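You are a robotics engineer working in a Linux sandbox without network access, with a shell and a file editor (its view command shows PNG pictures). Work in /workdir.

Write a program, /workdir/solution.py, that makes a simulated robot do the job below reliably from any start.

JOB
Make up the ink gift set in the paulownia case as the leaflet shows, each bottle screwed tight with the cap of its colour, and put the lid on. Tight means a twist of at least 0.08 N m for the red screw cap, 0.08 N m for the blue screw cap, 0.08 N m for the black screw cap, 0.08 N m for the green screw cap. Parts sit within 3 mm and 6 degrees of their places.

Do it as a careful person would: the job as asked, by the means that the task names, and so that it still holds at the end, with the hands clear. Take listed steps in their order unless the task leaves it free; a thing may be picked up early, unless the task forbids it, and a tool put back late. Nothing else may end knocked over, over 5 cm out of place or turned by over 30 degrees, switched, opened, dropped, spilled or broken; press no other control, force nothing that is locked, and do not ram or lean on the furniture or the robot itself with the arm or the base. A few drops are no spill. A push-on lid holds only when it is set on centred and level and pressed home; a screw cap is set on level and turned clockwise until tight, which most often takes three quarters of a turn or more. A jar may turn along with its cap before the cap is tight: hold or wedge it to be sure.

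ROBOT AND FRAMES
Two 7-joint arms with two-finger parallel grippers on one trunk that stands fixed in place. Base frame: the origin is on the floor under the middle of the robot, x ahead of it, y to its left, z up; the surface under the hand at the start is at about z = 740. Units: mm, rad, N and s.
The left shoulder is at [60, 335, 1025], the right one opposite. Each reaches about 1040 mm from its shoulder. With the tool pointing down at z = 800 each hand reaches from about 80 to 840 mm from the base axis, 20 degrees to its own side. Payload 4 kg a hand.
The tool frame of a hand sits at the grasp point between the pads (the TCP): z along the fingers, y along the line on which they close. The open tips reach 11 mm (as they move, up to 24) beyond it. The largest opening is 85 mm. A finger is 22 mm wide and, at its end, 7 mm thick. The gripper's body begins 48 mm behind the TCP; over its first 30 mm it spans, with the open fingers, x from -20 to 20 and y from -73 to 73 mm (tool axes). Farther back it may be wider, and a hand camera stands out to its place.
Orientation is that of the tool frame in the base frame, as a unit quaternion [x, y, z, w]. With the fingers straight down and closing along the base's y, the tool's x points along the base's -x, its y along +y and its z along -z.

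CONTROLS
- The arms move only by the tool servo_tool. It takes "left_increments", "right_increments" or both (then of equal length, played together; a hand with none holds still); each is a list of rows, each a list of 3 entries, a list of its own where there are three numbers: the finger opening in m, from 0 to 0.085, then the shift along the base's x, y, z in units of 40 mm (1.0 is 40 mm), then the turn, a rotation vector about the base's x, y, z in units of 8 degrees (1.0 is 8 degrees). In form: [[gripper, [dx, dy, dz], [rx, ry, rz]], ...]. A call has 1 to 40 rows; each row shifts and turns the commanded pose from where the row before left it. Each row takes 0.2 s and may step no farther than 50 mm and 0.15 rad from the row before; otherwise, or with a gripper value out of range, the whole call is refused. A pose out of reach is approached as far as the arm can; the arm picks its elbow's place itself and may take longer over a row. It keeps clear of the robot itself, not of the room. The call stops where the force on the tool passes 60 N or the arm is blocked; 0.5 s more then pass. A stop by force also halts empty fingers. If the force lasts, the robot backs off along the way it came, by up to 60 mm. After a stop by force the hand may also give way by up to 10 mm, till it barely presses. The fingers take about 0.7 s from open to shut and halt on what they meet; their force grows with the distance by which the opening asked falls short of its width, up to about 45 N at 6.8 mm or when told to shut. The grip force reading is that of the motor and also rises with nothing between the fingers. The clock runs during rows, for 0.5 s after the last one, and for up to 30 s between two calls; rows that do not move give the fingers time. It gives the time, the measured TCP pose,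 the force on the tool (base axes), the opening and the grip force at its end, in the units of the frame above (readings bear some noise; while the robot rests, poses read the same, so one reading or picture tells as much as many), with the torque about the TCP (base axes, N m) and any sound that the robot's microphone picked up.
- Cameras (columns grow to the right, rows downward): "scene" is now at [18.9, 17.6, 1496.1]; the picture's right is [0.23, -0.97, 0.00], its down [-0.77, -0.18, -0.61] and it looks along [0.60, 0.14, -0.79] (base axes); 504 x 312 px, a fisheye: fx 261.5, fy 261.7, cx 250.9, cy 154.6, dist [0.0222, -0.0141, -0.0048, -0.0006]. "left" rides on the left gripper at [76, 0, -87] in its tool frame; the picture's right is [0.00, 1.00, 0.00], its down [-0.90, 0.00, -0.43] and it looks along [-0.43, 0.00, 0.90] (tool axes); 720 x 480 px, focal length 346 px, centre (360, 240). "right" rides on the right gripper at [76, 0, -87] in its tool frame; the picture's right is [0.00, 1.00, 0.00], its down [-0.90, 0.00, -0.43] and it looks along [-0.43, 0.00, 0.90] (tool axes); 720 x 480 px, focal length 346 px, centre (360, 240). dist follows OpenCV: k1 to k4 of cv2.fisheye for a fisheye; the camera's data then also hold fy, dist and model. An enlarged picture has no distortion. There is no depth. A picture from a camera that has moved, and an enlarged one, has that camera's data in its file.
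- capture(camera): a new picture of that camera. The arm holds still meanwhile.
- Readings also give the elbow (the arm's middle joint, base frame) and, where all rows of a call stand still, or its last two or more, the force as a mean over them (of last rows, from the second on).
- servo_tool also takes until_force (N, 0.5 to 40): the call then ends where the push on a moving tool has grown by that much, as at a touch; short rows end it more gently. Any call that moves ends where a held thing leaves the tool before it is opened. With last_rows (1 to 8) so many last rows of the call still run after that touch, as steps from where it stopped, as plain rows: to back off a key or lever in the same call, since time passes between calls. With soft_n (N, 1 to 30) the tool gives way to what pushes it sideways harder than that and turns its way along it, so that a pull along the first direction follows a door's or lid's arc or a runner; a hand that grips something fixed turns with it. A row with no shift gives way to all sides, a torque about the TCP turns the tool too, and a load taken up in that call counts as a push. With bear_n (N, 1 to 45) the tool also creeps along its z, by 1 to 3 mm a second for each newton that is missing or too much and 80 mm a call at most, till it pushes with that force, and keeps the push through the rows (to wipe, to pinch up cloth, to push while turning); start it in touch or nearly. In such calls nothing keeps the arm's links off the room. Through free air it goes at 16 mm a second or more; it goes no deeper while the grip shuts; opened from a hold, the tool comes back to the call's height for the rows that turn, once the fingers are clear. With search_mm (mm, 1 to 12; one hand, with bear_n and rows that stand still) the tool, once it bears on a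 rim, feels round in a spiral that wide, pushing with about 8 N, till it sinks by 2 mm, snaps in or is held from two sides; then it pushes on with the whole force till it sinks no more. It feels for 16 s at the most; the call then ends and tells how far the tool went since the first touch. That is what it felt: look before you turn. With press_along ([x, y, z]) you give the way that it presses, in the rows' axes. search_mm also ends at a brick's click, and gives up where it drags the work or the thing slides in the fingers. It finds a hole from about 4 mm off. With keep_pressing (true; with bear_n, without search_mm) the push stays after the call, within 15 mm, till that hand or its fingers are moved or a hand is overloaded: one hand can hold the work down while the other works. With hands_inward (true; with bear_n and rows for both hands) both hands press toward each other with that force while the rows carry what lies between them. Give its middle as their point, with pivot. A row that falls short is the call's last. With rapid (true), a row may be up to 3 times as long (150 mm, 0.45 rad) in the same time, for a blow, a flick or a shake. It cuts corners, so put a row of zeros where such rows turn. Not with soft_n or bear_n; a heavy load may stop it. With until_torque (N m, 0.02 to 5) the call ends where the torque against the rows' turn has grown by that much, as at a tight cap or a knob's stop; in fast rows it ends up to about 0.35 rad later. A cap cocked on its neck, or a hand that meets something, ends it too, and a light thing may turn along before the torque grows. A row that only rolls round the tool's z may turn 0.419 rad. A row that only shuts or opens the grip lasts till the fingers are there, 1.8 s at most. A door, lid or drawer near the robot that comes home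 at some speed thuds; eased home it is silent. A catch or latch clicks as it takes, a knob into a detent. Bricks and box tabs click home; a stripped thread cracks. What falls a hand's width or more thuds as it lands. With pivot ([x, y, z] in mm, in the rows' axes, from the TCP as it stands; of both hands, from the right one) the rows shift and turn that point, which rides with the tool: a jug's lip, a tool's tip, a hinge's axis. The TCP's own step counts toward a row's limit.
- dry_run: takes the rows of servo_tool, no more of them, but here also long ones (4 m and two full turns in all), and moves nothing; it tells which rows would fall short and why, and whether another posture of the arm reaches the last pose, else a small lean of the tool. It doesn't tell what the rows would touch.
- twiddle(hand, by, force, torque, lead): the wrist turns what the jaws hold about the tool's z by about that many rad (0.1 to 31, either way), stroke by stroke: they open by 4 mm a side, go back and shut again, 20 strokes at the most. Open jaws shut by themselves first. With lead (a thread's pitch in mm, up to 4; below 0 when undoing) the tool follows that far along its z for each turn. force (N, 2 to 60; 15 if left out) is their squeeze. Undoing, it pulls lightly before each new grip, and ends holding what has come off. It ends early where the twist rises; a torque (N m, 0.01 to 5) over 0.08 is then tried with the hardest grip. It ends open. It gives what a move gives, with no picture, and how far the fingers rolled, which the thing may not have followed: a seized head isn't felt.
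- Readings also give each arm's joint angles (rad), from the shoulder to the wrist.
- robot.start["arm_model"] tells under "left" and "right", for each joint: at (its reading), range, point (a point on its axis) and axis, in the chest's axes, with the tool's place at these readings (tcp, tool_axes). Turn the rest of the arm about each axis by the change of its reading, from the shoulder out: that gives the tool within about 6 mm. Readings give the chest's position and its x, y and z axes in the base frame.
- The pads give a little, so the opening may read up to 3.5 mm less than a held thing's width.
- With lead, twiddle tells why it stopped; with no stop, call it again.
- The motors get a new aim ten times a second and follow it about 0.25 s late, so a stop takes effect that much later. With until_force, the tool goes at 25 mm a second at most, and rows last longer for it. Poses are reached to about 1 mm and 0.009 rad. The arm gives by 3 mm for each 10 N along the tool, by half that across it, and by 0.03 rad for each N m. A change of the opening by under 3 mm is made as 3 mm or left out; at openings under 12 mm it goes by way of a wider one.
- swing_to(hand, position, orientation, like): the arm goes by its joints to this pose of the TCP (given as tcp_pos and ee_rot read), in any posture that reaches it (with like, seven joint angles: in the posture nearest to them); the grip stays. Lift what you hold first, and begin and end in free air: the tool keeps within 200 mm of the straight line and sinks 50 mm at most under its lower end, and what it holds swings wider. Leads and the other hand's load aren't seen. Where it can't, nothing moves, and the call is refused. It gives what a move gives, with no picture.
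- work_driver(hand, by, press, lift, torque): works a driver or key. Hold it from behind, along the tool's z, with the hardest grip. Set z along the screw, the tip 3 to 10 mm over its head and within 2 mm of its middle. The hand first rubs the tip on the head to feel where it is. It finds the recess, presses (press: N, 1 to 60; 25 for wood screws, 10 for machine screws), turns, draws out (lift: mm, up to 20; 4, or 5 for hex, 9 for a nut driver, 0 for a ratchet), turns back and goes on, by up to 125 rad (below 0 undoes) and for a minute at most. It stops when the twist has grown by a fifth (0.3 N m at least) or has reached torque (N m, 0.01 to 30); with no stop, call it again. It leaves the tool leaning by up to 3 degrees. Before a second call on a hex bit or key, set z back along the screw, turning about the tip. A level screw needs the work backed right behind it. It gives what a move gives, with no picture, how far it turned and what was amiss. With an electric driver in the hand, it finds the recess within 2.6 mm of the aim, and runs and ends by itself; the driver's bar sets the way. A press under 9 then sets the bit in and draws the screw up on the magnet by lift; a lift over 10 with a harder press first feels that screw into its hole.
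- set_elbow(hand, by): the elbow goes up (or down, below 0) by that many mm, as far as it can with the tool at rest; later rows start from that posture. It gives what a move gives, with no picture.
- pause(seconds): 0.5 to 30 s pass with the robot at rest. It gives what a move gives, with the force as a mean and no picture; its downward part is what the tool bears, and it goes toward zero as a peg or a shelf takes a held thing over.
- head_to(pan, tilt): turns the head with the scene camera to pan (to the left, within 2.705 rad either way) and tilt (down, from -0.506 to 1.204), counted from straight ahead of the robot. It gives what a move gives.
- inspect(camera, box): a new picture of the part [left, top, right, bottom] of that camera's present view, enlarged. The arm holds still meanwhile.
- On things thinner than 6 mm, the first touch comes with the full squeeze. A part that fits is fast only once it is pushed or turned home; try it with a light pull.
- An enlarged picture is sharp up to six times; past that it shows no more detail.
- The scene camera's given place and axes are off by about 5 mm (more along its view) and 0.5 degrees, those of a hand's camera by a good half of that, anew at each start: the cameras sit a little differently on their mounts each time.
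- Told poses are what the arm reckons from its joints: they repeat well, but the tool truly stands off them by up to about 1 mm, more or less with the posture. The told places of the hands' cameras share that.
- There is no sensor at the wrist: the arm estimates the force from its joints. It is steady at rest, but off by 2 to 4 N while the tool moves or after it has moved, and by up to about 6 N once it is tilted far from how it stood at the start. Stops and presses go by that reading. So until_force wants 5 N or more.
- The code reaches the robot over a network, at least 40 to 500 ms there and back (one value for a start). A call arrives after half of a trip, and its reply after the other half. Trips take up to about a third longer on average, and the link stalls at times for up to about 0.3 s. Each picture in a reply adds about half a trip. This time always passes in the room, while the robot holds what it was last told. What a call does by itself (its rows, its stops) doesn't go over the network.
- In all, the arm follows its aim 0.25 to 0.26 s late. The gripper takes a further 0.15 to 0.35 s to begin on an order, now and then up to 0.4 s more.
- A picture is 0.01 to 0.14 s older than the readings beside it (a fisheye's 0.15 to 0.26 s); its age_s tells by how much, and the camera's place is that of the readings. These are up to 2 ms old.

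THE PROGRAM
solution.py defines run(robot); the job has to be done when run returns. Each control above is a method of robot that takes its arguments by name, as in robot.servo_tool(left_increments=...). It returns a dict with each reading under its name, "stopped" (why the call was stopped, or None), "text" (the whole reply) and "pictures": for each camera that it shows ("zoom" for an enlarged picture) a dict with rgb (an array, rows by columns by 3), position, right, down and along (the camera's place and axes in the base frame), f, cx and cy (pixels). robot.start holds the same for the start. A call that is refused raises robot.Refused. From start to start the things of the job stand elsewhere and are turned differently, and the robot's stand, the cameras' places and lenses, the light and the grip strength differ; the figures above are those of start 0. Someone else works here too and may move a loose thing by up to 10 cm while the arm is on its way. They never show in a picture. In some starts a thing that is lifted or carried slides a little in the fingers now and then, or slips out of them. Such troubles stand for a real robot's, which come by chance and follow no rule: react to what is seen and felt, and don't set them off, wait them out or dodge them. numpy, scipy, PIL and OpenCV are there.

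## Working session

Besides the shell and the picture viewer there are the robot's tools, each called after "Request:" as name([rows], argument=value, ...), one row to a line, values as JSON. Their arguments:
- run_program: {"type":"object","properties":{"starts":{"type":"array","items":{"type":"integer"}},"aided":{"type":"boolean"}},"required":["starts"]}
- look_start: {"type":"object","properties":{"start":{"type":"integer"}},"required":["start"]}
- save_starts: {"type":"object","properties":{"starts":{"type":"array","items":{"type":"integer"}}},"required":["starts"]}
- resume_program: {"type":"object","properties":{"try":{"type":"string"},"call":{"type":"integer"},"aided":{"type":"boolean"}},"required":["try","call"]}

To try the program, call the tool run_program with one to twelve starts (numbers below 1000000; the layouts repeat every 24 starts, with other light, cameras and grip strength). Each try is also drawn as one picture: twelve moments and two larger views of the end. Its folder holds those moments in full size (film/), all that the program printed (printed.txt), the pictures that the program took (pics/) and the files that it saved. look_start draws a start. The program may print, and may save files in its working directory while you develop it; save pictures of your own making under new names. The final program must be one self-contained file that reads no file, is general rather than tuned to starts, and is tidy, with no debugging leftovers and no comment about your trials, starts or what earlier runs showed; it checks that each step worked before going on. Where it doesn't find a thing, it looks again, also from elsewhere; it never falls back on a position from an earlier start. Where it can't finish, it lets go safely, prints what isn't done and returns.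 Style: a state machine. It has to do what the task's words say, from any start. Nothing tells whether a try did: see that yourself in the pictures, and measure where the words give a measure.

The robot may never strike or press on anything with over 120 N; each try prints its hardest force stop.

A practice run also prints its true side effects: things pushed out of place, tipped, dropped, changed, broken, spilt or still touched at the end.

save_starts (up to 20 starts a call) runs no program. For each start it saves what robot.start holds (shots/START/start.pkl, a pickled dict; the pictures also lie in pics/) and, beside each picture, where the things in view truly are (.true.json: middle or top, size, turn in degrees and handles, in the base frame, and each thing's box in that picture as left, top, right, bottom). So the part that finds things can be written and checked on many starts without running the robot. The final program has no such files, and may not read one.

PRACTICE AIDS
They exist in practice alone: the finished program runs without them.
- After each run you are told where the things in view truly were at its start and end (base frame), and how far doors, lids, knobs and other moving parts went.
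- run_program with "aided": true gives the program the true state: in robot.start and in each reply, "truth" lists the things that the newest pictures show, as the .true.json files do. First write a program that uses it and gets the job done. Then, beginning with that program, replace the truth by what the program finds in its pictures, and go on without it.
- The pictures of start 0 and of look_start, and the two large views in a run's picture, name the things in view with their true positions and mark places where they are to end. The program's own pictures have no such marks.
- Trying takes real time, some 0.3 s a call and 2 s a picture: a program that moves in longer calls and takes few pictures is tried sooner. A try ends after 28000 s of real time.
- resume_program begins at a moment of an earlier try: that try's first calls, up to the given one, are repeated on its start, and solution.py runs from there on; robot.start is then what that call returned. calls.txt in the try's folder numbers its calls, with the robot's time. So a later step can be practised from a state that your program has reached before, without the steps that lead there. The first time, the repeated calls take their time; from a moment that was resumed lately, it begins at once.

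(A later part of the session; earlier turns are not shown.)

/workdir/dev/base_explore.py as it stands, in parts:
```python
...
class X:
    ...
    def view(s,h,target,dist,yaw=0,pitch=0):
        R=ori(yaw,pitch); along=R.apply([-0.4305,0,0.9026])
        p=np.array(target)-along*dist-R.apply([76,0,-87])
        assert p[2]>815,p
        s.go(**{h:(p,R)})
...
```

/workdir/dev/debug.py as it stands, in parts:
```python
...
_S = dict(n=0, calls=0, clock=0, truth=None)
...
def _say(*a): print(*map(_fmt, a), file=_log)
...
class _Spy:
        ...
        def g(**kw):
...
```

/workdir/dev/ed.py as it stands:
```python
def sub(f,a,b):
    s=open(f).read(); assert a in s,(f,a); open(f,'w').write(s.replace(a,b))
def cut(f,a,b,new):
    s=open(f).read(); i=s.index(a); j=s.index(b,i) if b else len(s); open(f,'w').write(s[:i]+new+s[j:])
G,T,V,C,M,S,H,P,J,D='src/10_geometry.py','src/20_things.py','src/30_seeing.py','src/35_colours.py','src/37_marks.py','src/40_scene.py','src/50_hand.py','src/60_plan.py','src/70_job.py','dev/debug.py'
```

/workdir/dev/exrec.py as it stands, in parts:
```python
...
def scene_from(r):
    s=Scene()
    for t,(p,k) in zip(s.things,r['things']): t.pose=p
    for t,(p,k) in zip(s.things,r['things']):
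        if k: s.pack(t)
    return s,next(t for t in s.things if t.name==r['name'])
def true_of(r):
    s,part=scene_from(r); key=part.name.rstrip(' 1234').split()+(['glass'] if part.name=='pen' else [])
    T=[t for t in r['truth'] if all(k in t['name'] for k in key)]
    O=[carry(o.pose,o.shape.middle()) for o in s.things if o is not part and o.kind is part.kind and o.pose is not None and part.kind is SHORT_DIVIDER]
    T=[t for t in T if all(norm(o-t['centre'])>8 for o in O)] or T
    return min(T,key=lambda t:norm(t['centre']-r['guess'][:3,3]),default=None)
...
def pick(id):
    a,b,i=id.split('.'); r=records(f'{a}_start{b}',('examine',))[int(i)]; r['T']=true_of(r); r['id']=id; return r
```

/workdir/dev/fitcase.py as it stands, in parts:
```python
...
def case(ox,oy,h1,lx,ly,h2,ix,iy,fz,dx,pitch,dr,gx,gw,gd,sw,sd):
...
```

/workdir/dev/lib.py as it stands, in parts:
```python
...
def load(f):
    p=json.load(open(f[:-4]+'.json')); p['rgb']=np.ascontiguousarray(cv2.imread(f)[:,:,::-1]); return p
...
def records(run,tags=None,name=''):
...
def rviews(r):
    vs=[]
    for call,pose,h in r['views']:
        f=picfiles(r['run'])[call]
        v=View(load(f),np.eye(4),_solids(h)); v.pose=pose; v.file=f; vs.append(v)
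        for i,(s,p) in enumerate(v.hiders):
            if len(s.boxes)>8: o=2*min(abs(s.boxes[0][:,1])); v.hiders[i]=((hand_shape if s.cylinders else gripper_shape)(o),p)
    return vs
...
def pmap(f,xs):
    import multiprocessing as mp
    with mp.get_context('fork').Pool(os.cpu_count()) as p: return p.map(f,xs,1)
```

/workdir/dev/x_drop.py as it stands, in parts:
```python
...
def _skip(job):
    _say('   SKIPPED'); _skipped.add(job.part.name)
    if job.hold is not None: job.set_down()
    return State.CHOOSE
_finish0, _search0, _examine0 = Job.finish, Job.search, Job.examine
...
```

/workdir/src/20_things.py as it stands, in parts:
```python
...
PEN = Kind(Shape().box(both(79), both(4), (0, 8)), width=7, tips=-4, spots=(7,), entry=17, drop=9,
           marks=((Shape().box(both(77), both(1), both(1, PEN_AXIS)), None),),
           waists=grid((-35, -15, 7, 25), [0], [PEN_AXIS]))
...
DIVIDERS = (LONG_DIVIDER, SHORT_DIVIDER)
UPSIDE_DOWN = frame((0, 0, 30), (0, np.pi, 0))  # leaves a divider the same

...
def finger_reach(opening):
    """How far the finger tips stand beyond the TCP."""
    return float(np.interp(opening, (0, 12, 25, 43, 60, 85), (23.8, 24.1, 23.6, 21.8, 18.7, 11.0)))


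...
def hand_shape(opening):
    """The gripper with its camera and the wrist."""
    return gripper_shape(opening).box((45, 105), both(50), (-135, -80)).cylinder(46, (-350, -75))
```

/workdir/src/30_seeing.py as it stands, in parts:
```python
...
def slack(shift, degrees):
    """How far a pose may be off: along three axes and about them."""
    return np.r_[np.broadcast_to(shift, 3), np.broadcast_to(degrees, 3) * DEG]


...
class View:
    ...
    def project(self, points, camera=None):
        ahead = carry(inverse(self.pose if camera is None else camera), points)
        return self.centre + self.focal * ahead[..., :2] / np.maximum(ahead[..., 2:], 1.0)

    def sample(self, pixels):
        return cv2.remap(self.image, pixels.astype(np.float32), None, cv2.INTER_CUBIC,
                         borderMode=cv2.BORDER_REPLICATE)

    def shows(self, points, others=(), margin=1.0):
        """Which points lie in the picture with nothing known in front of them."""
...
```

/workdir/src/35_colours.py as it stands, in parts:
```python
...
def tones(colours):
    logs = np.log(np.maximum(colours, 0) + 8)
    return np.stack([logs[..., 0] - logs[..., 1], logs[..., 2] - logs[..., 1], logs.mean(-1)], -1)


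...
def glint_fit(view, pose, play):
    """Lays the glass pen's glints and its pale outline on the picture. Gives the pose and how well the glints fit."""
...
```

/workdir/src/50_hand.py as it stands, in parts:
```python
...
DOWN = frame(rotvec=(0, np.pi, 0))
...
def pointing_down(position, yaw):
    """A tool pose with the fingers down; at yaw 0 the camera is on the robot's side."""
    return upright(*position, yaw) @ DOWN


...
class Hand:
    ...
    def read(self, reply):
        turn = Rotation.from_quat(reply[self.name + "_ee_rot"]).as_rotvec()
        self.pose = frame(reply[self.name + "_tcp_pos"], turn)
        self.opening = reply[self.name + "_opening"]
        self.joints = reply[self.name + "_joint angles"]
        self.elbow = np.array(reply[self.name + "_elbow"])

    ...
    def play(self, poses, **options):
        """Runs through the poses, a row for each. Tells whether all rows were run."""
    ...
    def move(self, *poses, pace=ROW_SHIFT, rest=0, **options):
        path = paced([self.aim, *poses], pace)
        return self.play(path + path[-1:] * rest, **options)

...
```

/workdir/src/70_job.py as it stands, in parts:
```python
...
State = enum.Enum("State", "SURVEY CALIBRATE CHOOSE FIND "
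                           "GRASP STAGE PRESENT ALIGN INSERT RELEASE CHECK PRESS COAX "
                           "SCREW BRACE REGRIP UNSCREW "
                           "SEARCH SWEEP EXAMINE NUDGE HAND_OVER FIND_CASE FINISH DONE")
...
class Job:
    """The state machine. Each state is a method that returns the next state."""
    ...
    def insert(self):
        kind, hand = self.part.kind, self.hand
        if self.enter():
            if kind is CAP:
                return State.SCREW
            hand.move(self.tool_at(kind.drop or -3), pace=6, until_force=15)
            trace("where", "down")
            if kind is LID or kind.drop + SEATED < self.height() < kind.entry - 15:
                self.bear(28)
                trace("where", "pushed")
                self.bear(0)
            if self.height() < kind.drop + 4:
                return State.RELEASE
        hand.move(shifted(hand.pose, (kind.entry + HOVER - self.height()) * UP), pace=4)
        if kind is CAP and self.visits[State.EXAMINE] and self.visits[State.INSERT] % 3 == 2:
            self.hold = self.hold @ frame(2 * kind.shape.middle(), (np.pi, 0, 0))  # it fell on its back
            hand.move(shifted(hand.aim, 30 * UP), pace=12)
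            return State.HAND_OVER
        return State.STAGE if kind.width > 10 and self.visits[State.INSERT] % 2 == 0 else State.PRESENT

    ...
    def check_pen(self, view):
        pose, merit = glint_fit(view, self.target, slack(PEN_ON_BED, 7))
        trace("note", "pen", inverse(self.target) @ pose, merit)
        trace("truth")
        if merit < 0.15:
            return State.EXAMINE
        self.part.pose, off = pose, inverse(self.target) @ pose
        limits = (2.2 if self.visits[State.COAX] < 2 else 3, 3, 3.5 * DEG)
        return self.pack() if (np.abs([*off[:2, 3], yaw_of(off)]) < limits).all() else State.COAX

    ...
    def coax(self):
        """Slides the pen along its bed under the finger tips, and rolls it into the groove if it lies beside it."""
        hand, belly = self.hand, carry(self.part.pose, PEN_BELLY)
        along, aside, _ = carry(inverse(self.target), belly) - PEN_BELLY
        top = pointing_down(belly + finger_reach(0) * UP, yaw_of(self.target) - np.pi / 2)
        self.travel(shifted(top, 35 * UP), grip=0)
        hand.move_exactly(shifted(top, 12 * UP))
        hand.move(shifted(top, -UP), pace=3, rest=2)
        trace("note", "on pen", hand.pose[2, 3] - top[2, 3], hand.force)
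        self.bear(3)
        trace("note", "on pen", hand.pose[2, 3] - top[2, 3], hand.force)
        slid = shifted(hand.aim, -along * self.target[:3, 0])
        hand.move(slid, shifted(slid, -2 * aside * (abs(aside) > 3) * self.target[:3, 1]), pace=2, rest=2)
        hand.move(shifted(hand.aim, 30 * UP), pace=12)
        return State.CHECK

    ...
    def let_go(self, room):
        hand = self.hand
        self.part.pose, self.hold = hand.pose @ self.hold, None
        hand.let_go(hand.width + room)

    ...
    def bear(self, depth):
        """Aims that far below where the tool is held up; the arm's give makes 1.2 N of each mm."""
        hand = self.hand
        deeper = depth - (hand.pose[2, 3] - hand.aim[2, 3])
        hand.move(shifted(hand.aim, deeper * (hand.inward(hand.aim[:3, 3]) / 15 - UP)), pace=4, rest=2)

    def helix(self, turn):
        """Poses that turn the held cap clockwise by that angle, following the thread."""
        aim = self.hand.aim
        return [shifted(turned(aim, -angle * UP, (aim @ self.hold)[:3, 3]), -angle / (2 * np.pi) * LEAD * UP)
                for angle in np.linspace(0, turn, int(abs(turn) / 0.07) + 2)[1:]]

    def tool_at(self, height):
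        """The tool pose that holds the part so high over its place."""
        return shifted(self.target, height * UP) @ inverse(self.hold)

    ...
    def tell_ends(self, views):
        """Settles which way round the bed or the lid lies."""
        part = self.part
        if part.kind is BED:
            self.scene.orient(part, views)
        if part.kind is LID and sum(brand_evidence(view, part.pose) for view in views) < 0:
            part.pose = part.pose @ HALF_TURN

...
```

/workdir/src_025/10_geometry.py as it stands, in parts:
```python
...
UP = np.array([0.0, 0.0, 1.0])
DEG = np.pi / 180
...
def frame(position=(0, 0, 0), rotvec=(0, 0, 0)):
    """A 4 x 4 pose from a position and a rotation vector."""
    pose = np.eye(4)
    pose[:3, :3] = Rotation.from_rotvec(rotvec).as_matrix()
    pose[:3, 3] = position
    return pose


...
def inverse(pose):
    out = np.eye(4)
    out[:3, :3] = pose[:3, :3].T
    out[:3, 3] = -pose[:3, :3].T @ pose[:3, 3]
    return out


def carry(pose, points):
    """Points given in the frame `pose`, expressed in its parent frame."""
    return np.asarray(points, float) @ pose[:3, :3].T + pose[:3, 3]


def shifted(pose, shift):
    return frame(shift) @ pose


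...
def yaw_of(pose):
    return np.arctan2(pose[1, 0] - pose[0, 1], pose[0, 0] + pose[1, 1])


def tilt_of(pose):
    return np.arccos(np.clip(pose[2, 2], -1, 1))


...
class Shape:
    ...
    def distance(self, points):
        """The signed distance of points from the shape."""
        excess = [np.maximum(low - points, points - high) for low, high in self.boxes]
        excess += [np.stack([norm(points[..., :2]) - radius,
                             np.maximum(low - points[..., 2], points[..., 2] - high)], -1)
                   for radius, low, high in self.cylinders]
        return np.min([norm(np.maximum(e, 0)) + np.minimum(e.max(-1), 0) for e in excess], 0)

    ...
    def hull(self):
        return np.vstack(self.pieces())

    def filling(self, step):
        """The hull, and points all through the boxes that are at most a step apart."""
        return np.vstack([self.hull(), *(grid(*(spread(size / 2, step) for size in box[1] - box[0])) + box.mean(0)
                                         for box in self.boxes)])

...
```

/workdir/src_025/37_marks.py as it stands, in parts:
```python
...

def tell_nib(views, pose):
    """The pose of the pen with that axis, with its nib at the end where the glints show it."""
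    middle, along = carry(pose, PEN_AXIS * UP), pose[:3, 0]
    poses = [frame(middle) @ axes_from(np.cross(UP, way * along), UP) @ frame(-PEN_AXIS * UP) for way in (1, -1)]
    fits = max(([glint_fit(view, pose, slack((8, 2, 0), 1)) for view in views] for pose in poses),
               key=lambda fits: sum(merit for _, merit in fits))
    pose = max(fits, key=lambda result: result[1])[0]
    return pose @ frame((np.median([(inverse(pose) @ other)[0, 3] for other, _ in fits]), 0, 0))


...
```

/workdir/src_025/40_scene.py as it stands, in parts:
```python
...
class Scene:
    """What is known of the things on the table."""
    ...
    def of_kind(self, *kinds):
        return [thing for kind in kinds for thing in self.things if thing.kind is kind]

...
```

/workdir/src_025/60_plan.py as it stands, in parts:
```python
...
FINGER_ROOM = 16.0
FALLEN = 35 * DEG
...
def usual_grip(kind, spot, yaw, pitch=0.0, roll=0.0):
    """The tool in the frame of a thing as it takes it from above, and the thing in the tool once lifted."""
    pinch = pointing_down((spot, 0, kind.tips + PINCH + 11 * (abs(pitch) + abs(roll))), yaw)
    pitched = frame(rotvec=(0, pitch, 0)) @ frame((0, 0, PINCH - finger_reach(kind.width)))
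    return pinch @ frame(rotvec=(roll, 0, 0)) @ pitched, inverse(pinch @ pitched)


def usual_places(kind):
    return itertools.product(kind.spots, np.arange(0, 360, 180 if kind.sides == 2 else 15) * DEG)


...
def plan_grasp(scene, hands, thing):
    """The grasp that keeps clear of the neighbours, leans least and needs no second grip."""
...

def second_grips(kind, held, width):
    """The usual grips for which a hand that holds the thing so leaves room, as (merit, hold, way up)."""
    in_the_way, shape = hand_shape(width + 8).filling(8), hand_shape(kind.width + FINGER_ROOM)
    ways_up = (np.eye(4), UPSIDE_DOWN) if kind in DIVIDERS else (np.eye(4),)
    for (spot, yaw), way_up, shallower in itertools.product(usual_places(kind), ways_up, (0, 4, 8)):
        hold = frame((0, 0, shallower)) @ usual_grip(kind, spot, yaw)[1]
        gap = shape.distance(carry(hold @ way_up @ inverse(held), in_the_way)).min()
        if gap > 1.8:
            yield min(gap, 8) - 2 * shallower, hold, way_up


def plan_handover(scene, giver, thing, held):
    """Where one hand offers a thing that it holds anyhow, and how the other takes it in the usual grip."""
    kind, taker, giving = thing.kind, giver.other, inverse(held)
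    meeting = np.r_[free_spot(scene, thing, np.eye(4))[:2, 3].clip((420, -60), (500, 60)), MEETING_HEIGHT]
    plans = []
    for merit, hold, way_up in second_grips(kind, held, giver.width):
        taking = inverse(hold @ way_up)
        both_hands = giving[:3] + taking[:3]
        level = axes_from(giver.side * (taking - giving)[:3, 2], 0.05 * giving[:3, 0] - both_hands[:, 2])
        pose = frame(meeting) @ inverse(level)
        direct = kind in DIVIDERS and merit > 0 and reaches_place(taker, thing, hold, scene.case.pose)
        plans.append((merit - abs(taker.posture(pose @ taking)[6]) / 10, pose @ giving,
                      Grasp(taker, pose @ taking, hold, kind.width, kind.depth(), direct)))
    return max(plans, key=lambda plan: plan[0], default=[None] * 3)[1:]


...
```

View /workdir/view/feet.jpg

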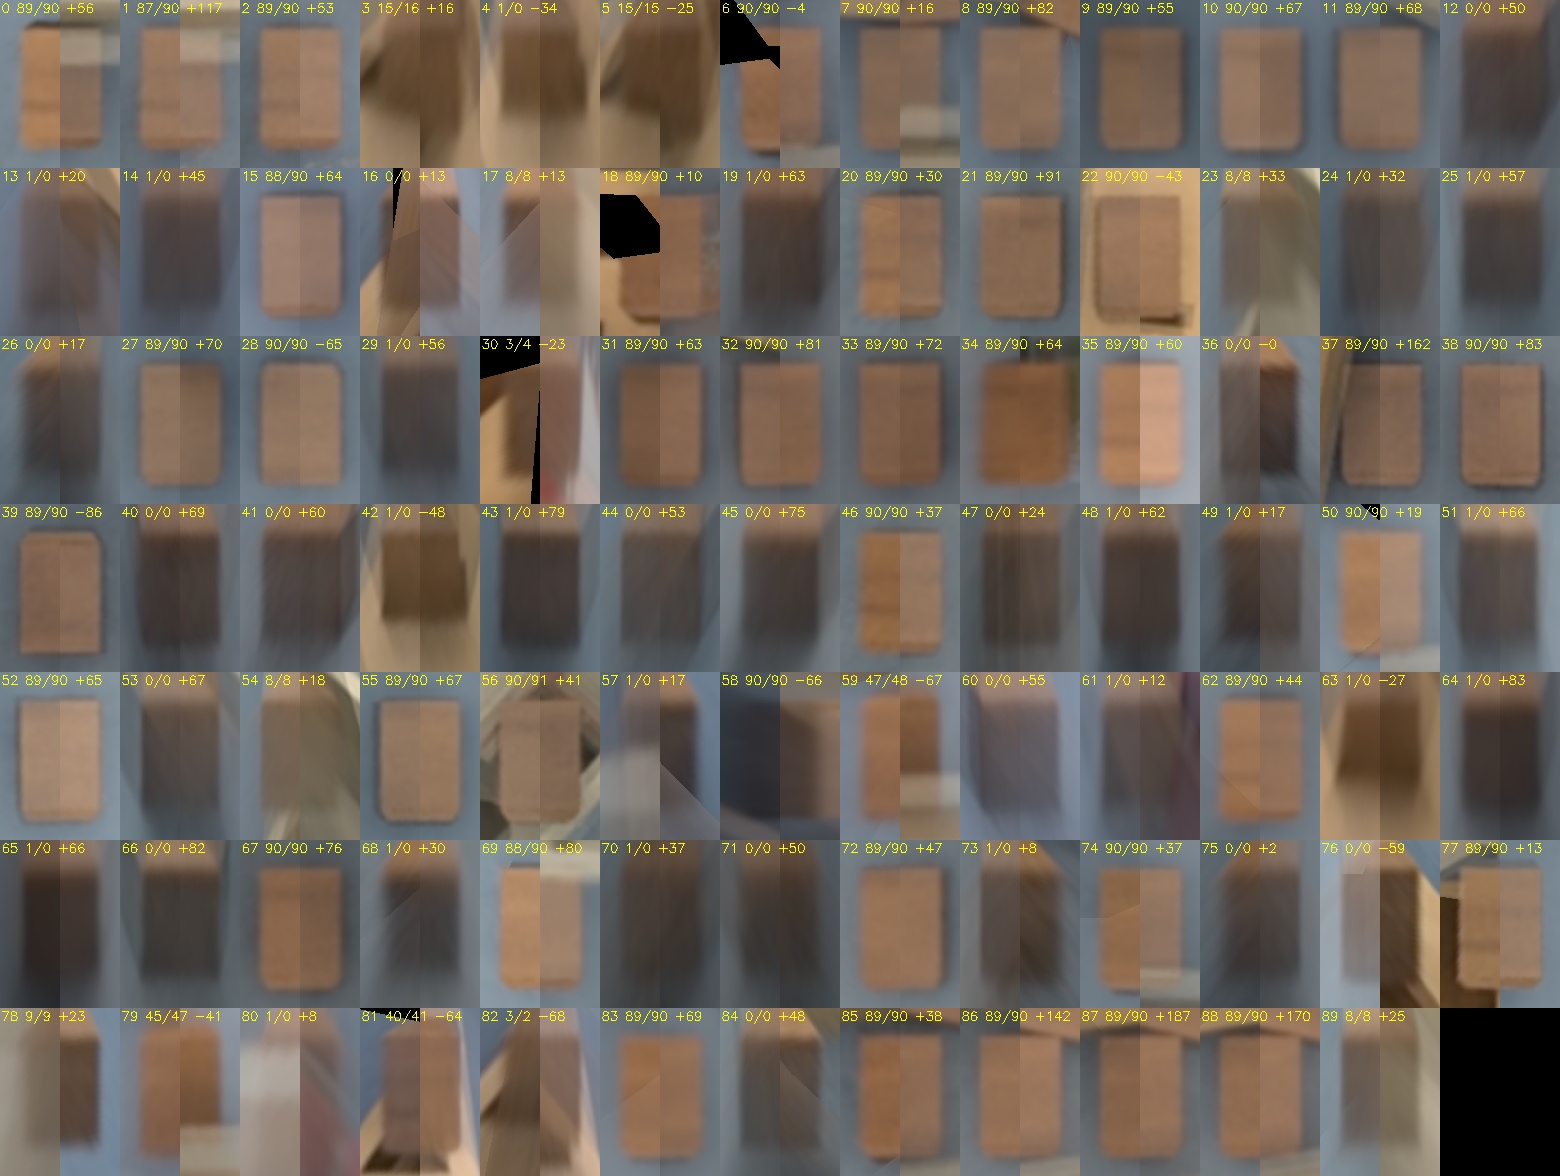

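```bash
cd /workdir && export OMP_NUM_THREADS=1 OPENBLAS_NUM_THREADS=1 && python3 - <<'E'
exec(open('dev/ed.py').read())
sub(M,'''def tell_nib(''','''def chamfer_evidence(view, shape, pose):
    """Above zero where a divider that lies flat shows its cut corners, against the table, at its foot."""
    half, face = shape.hull()[:, 0].max(), np.copysign(2.5, pose[2, 1])
    along, across = np.meshgrid(*[np.arange(-1, 6, 0.5)] * 2)
    evidence = 0.0
    for end in (-1, 1):
        corners = carry(pose, [np.dstack([end * (half - along), 0 * along + face, z]) for z in (across, 30 - across)])
        brown = tones(view.sample(view.project(np.vstack(corners)))).reshape(corners.shape) @ (1, -1, 0)
        if view.shows(corners.reshape(-1, 3)).all() and (brown[:, -1, -1] - brown[:, 0, 0]).min() > 0.4:
            square = np.minimum(brown[:, :6, 10:].mean(2, keepdims=True), brown[:, 10:, :6].mean(1, keepdims=True))
            evidence += (square - brown[:, :6, :6]).mean((1, 2)) @ (1, -1)
    return evidence


def tell_nib(''')
sub(J,'''        """Settles which way round the bed or the lid lies."""
        part = self.part
''','''        """Settles which way round the bed, the lid or a fallen divider lies."""
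        part = self.part
        flat = part.kind in DIVIDERS and abs(part.pose[2, 1]) > 0.97
        if flat and sum(chamfer_evidence(view, part.shape, part.pose) for view in views) < -0.25:
            part.pose = part.pose @ UPSIDE_DOWN
''')
sub(T,"# leaves a divider the same","# leaves a divider the same but for its chamfered foot")
cut(P,"def second_grips(","def plan_handover",'''def second_grips(kind, held, width):
    """The usual grips for which a hand that holds the thing so leaves room, as (merit, hold)."""
    in_the_way, shape = hand_shape(width + 8).filling(8), hand_shape(kind.width + FINGER_ROOM)
    for (spot, yaw), shallower in itertools.product(usual_places(kind), (0, 4, 8)):
        hold = frame((0, 0, shallower)) @ usual_grip(kind, spot, yaw)[1]
        gap = shape.distance(carry(hold @ inverse(held), in_the_way)).min()
        if gap > 1.8:
            yield min(gap, 8) - 2 * shallower, hold


''')
sub(P,'''    for merit, hold, way_up in second_grips(kind, held, giver.width):
        taking = inverse(hold @ way_up)''','''    for merit, hold in second_grips(kind, held, giver.width):
        taking = inverse(hold)''')
E
cat > dev/t_foot2.py <<'E'
exec(open('/workdir/dev/exrec.py').read())
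class R: start=pickle.load(open('/workdir/shots/0/start.pkl','rb'))
job=Job(R)
def one(a):
    id,name,ok,pose,T=a
    r=pick(id); vs=rviews(r)[:3]; s,part=scene_from(r); part.pose=pose; job.scene,job.part=s,part
    e=sum(chamfer_evidence(v,part.shape,pose) for v in vs); job.tell_ends(vs); t=time.time(); g=plan_grasp(s,job.hands,part); h=''
    if g and tilt_of(DOWN@g.hold)>FALLEN:
        g.hand.width=g.width; offer,g2=plan_handover(s,g.hand,part,g.hold); h='m%.0f %s'%(max(m for m,_ in second_grips(part.kind,g.hold,g.width)),'direct' if g2.direct else '')
    return f"{id} {name[0]} e{100*e:+.0f} "+(f"w{g.width:.0f} {h}" if g else 'NONE')
print(' | '.join(pmap(one,[a for a in pickle.load(open('/workdir/dev/feet.pkl','rb')) if a[2] and tilt_of(a[3])>FALLEN])))
E
timeout 560 python3 dev/t_foot2.py
```

```text
022.24.0 l e+10 w30 m8 direct | 022.24.1 l e+33 w30 m8 direct | 022.24.2 l e+53 w30 m8 direct | 022.25.0 l e-4 NONE | 022.25.1 l e+37 w30 m8 direct | 022.25.2 l e+43 w30 m8 direct | 022.25.4 s e+55 NONE | 022.25.5 s e+67 w48 m3 direct | 022.25.6 s e+50 w48 m8 direct | 022.26.2 s e+64 w48 m8 direct | 022.27.1 s e+0 w48 m8 direct | 022.29.0 l e+35 w30 m8 direct | 022.30.0 l e+30 w30 m8 direct | 022.30.1 s e+91 w48 m8 direct | 022.30.2 s e+0 w48 m8 direct | 022.32.1 s e+70 w48 m8 direct | 022.32.2 s e-65 w48 m8 direct | 022.33.2 s e+63 w48 m8 direct | 022.33.3 s e+81 w48 m8 direct | 022.33.4 s e+72 w48 m8 direct | 022.33.5 s e+25 NONE | 022.34.0 l e+60 w30 m8 direct | 022.35.1 s e+29 NONE | 022.35.2 s e+83 w48 m8 direct | 022.35.3 s e-86 w48 m8 direct | 024.36.0 l e+37 w30 m8 direct | 024.39.0 l e+35 w30 m8 direct | 024.39.2 s e+65 w48 m8 direct | 024.40.1 s e+67 w48 m8 direct | 024.40.2 s e+0 w48 m8 direct | 024.41.4 s e+1 NONE | 024.42.0 l e-43 NONE | 024.44.0 l e+44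 w30 m8 direct | 024.46.0 s e+76 w48 m8 direct | 024.47.1 l e+30 w30 m8 direct | 024.47.4 s e+47 w48 m8 direct | 026.37.0 l e+48 w30 m8 direct | 026.40.0 l e+34 w30 m8 direct | 026.42.0 l e-17 NONE | 026.43.0 l e+9 NONE | 026.44.0 l e+69 w30 m8 direct | 026.46.0 l e+39 NONE | 026.46.1 l e+37 w30 m8 direct | 026.46.2 l e+0 w30 m-6  | 026.46.3 l e+17 NONE
```

```bash
cd /workdir && export OMP_NUM_THREADS=1 OPENBLAS_NUM_THREADS=1 && cat > dev/t_pen2.py <<'E'
exec(open('/workdir/dev/exrec.py').read())
import re
place=Scene().of_kind(PEN)[0].place
def one(run):
    run=os.path.basename(run); out=[]; A=records(run,('anchor',))
    for m in re.finditer(r'== CHECK (pen bed|pen) call (\d+)',open(f'/workdir/runs/{run}/log.txt').read()):
        r=next((r for r in A if r['views'][0][0]>int(m[2])),None)
        if r is None: continue
        t=time.time(); tg=r['pose']@place; p,me=glint_fit(rviews(r)[0],tg,slack(PEN_ON_BED,7)); o=inverse(tg)@p
        out.append('E%.2f'%me if m[1]=='pen bed' else '%.2f (%.1f %.1f %.1f)'%(me,o[0,3],o[1,3],yaw_of(o)/DEG))
    return run[1:3]+'.'+run[-2:]+' '+' '.join(out)
print(' | '.join(pmap(one,sorted(glob.glob('/workdir/runs/02[346]*')))))
for k in (38,41,42):
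    for r in [r for r in records(f'026_start{k}',('examine',)) if r['name']=='pen'][:3]:
        s,part=scene_from(r); T=true_of(r); tg=s.case.pose@place
        print(k,carry(inverse(tg),T['centre']),*['%.2f %s'%(m,(inverse(tg)@p)[:2,3]) for p,m in (glint_fit(v,tg,slack(PEN_ON_BED,7)) for v in rviews(r)[:3])])
E
time timeout 560 python3 dev/t_pen2.py
```

```text
23.36 E-0.00 0.27 (-1.0 -1.0 -1.2) | 23.37 E-0.02 0.28 (-0.5 0.5 -0.6) | 23.38 E-0.00 0.33 (-0.5 0.0 -1.2) | 23.39 E-0.00 0.28 (-1.0 0.0 -1.2) | 23.40 E-0.00 0.31 (-1.0 -0.5 -1.2) | 23.41 E-0.01 0.26 (-1.0 1.5 -0.6) | 23.42 E-0.01 0.24 (-1.5 -1.0 -0.6) | 23.43 E-0.01 0.28 (-0.5 -0.5 -1.2) | 23.44 E-0.03 0.30 (-2.0 -0.5 -0.6) | 23.45 E-0.03 0.32 (-0.5 -2.0 0.0) | 23.46 E-0.00 0.35 (-2.5 1.6 -1.2) | 23.47 E-0.01 0.27 (-1.0 1.0 -0.6) | 24.36 E-0.03 0.25 (-1.5 0.0 -0.6) | 24.37 E-0.01 0.28 (-1.0 0.5 -0.6) | 24.38 0.00 (-44.7 14.9 -1.2) 0.00 (-44.7 14.9 -1.2) 0.00 (-44.7 14.9 -1.2) | 24.39 E-0.01 0.27 (-2.0 -0.5 -0.6) | 24.40 E-0.01 0.34 (-0.0 -1.5 -0.6) | 24.41 E-0.01 | 24.42 E-0.00 0.23 (6.0 -1.6 -0.6) | 24.43 E-0.01 | 24.44  | 24.45 E0.00 0.31 (-1.0 -1.0 -1.2) | 24.46 E-0.00 0.29 (1.0 -1.5 -1.2) | 24.47 E-0.00 | 26.36 E-0.01 0.27 (-1.5 -1.0 -1.8) | 26.37 E-0.03 0.27 (-2.0 -2.0 -1.2) | 26.38 E-0.00 | 26.39 E-0.01 0.25 (-4.5 -0.5 0.6) | 26.40 E-0.01 0.30 (-2.0 -0.5 -1.2) | 26.41 E-0.00 | 26.42 E-0.00 | 26.43 E-0.01 0.30 (-2.0 0.5 -0.6) | 26.44 E-0.02 0.21 (-0.5 0.5 -1.2) | 26.45 E-0.01 0.28 (-1.0 0.5 -1.2) | 26.46 E-0.01 | 26.47 E-0.01 0.32 (-3.0 -1.5 -0.6)
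38 [ 9.35 13.39 10.  ] 0.15 [32.29  9.02] 0.31 [14.24 11.71] -0.00 [-19.43  -6.7 ]
38 [7.37 7.38 4.  ] 0.34 [7.66 6.83] 0.33 [8.15 6.78] 0.26 [8.58 7.91]
38 [7.37 7.38 4.  ] 0.36 [7.16 6.87] 0.32 [7.59 6.91] 0.26 [9.08 7.87]
41 [ 2.89  8.92 10.  ] 0.26 [2.65 7.45] 0.27 [0.15 7.5 ] 0.21 [ 4.5 10.5]
41 [-16.11   9.27  10.  ] 0.23 [-16.34   7.83] 0.27 [-19.5   8. ] 0.20 [-18.61  10.31]
41 [-37.11   9.66  10.  ] 0.27 [-37.   8.] 0.24 [-40.08   7.59] 0.22 [-40.83  10.26]
42 [-17.6  10.4  10. ] 0.25 [-29.16   7.41] 0.19 [-32.67   7.84] 0.13 [-45.68   9.73]
42 [-25.55  12.6    9.  ] 0.17 [-45.39   8.66] 0.22 [-37.01   9.13] 0.14 [-45.77  11.23]
42 [-28.52  13.68   9.  ] 0.18 [-45.55   9.69] 0.26 [-34.91  11.54] -0.02 [-44.39 -15.82]
real	1m22.923s
user	2m6.695s
sys	0m0.379s
```

```bash
cd /workdir && python3 - <<'E'
exec(open('dev/ed.py').read())
sub(J,'''        limits = (2.2 if self.visits[State.COAX] < 2 else 3, 3, 3.5 * DEG)
''','''        limits = (2.2, 3, 3.5 * DEG) if self.visits[State.COAX] < 3 else (3.1, 3.1, 6 * DEG)
''')
sub(J,'''        """Slides the pen along its bed under the finger tips, and rolls it into the groove if it lies beside it."""''',
'''        """Under the finger tips, rolls the pen into its groove or else slides it to the middle of that."""''')
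sub(J,'''        top = pointing_down(belly + finger_reach(0) * UP''','''        stroke = self.target[:3, :2] @ ((0, -2 * aside) if abs(aside) > 4 else (-along, 0))
        top = pointing_down(belly + finger_reach(0) * UP''')
cut(J,"        slid = shifted(hand.aim, -along","        hand.move(shifted(hand.aim, 30 * UP), pace=12)\n        return State.CHECK","        hand.move(shifted(hand.aim, stroke), pace=2, rest=2)\n")
E
cat > dev/x_cfg.py <<'E'
CHANCE = lambda name: 1.0 if 'divider' in name else 0
WANT = lambda name: name in ('long divider', 'short divider 1', 'short divider 2', 'pen bed', 'pen', 'red bottle', 'red cap')
Job.search = lambda job: _skip(job) if job.visits[State.SEARCH] > 3 else _search0(job)
Job.examine = lambda job: _skip(job) if job.visits[State.EXAMINE] > 6 else _examine0(job)
SEED = 3
_insert0, _screw0 = Job.insert, Job.screw
def _insert(job):
    if job.part.kind is not PEN or _S.get('pen'): return _insert0(job)
    _S['pen'] = 1; rng = _S['rng']
    off = (rng.choice([-1, 1]) * rng.uniform(3, 16), rng.choice([0, 0, 9, 11, -9]), 0); _say('   PEN OFF', np.array(off))
    job.hand.move(shifted(job.tool_at(20), job.target[:3, :3] @ off), pace=4, rest=2)
    return State.RELEASE
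def _screw(job):
    if _S.get('jam'): return _screw0(job) if job.visits[State.SCREW] < 3 else _skip2(job)
    _S['jam'] = 1; job.bear(7); job.hand.play(job.helix(_S['rng'].uniform(0.5, 3))); job.bear(0); job.tight = 2
    return State.RELEASE
def _skip2(job): job.let_go(8); return _skip(job)
Job.insert, Job.screw = _insert, _screw
E
dev/build.sh dev/x_drop.py dev/x_cfg.py; sed -n '/def coax/,/def pack/p' src/70_job.py
```

```text
    def coax(self):
        """Under the finger tips, rolls the pen into its groove or else slides it to the middle of that."""
        hand, belly = self.hand, carry(self.part.pose, PEN_BELLY)
        along, aside, _ = carry(inverse(self.target), belly) - PEN_BELLY
        stroke = self.target[:3, :2] @ ((0, -2 * aside) if abs(aside) > 4 else (-along, 0))
        top = pointing_down(belly + finger_reach(0) * UP, yaw_of(self.target) - np.pi / 2)
        self.travel(shifted(top, 35 * UP), grip=0)
        hand.move_exactly(shifted(top, 12 * UP))
        hand.move(shifted(top, -UP), pace=3, rest=2)
        trace("note", "on pen", hand.pose[2, 3] - top[2, 3], hand.force)
        self.bear(3)
        trace("note", "on pen", hand.pose[2, 3] - top[2, 3], hand.force)
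        hand.move(shifted(hand.aim, stroke), pace=2, rest=2)
        hand.move(shifted(hand.aim, 30 * UP), pace=12)
        return State.CHECK

    def pack(self):
```

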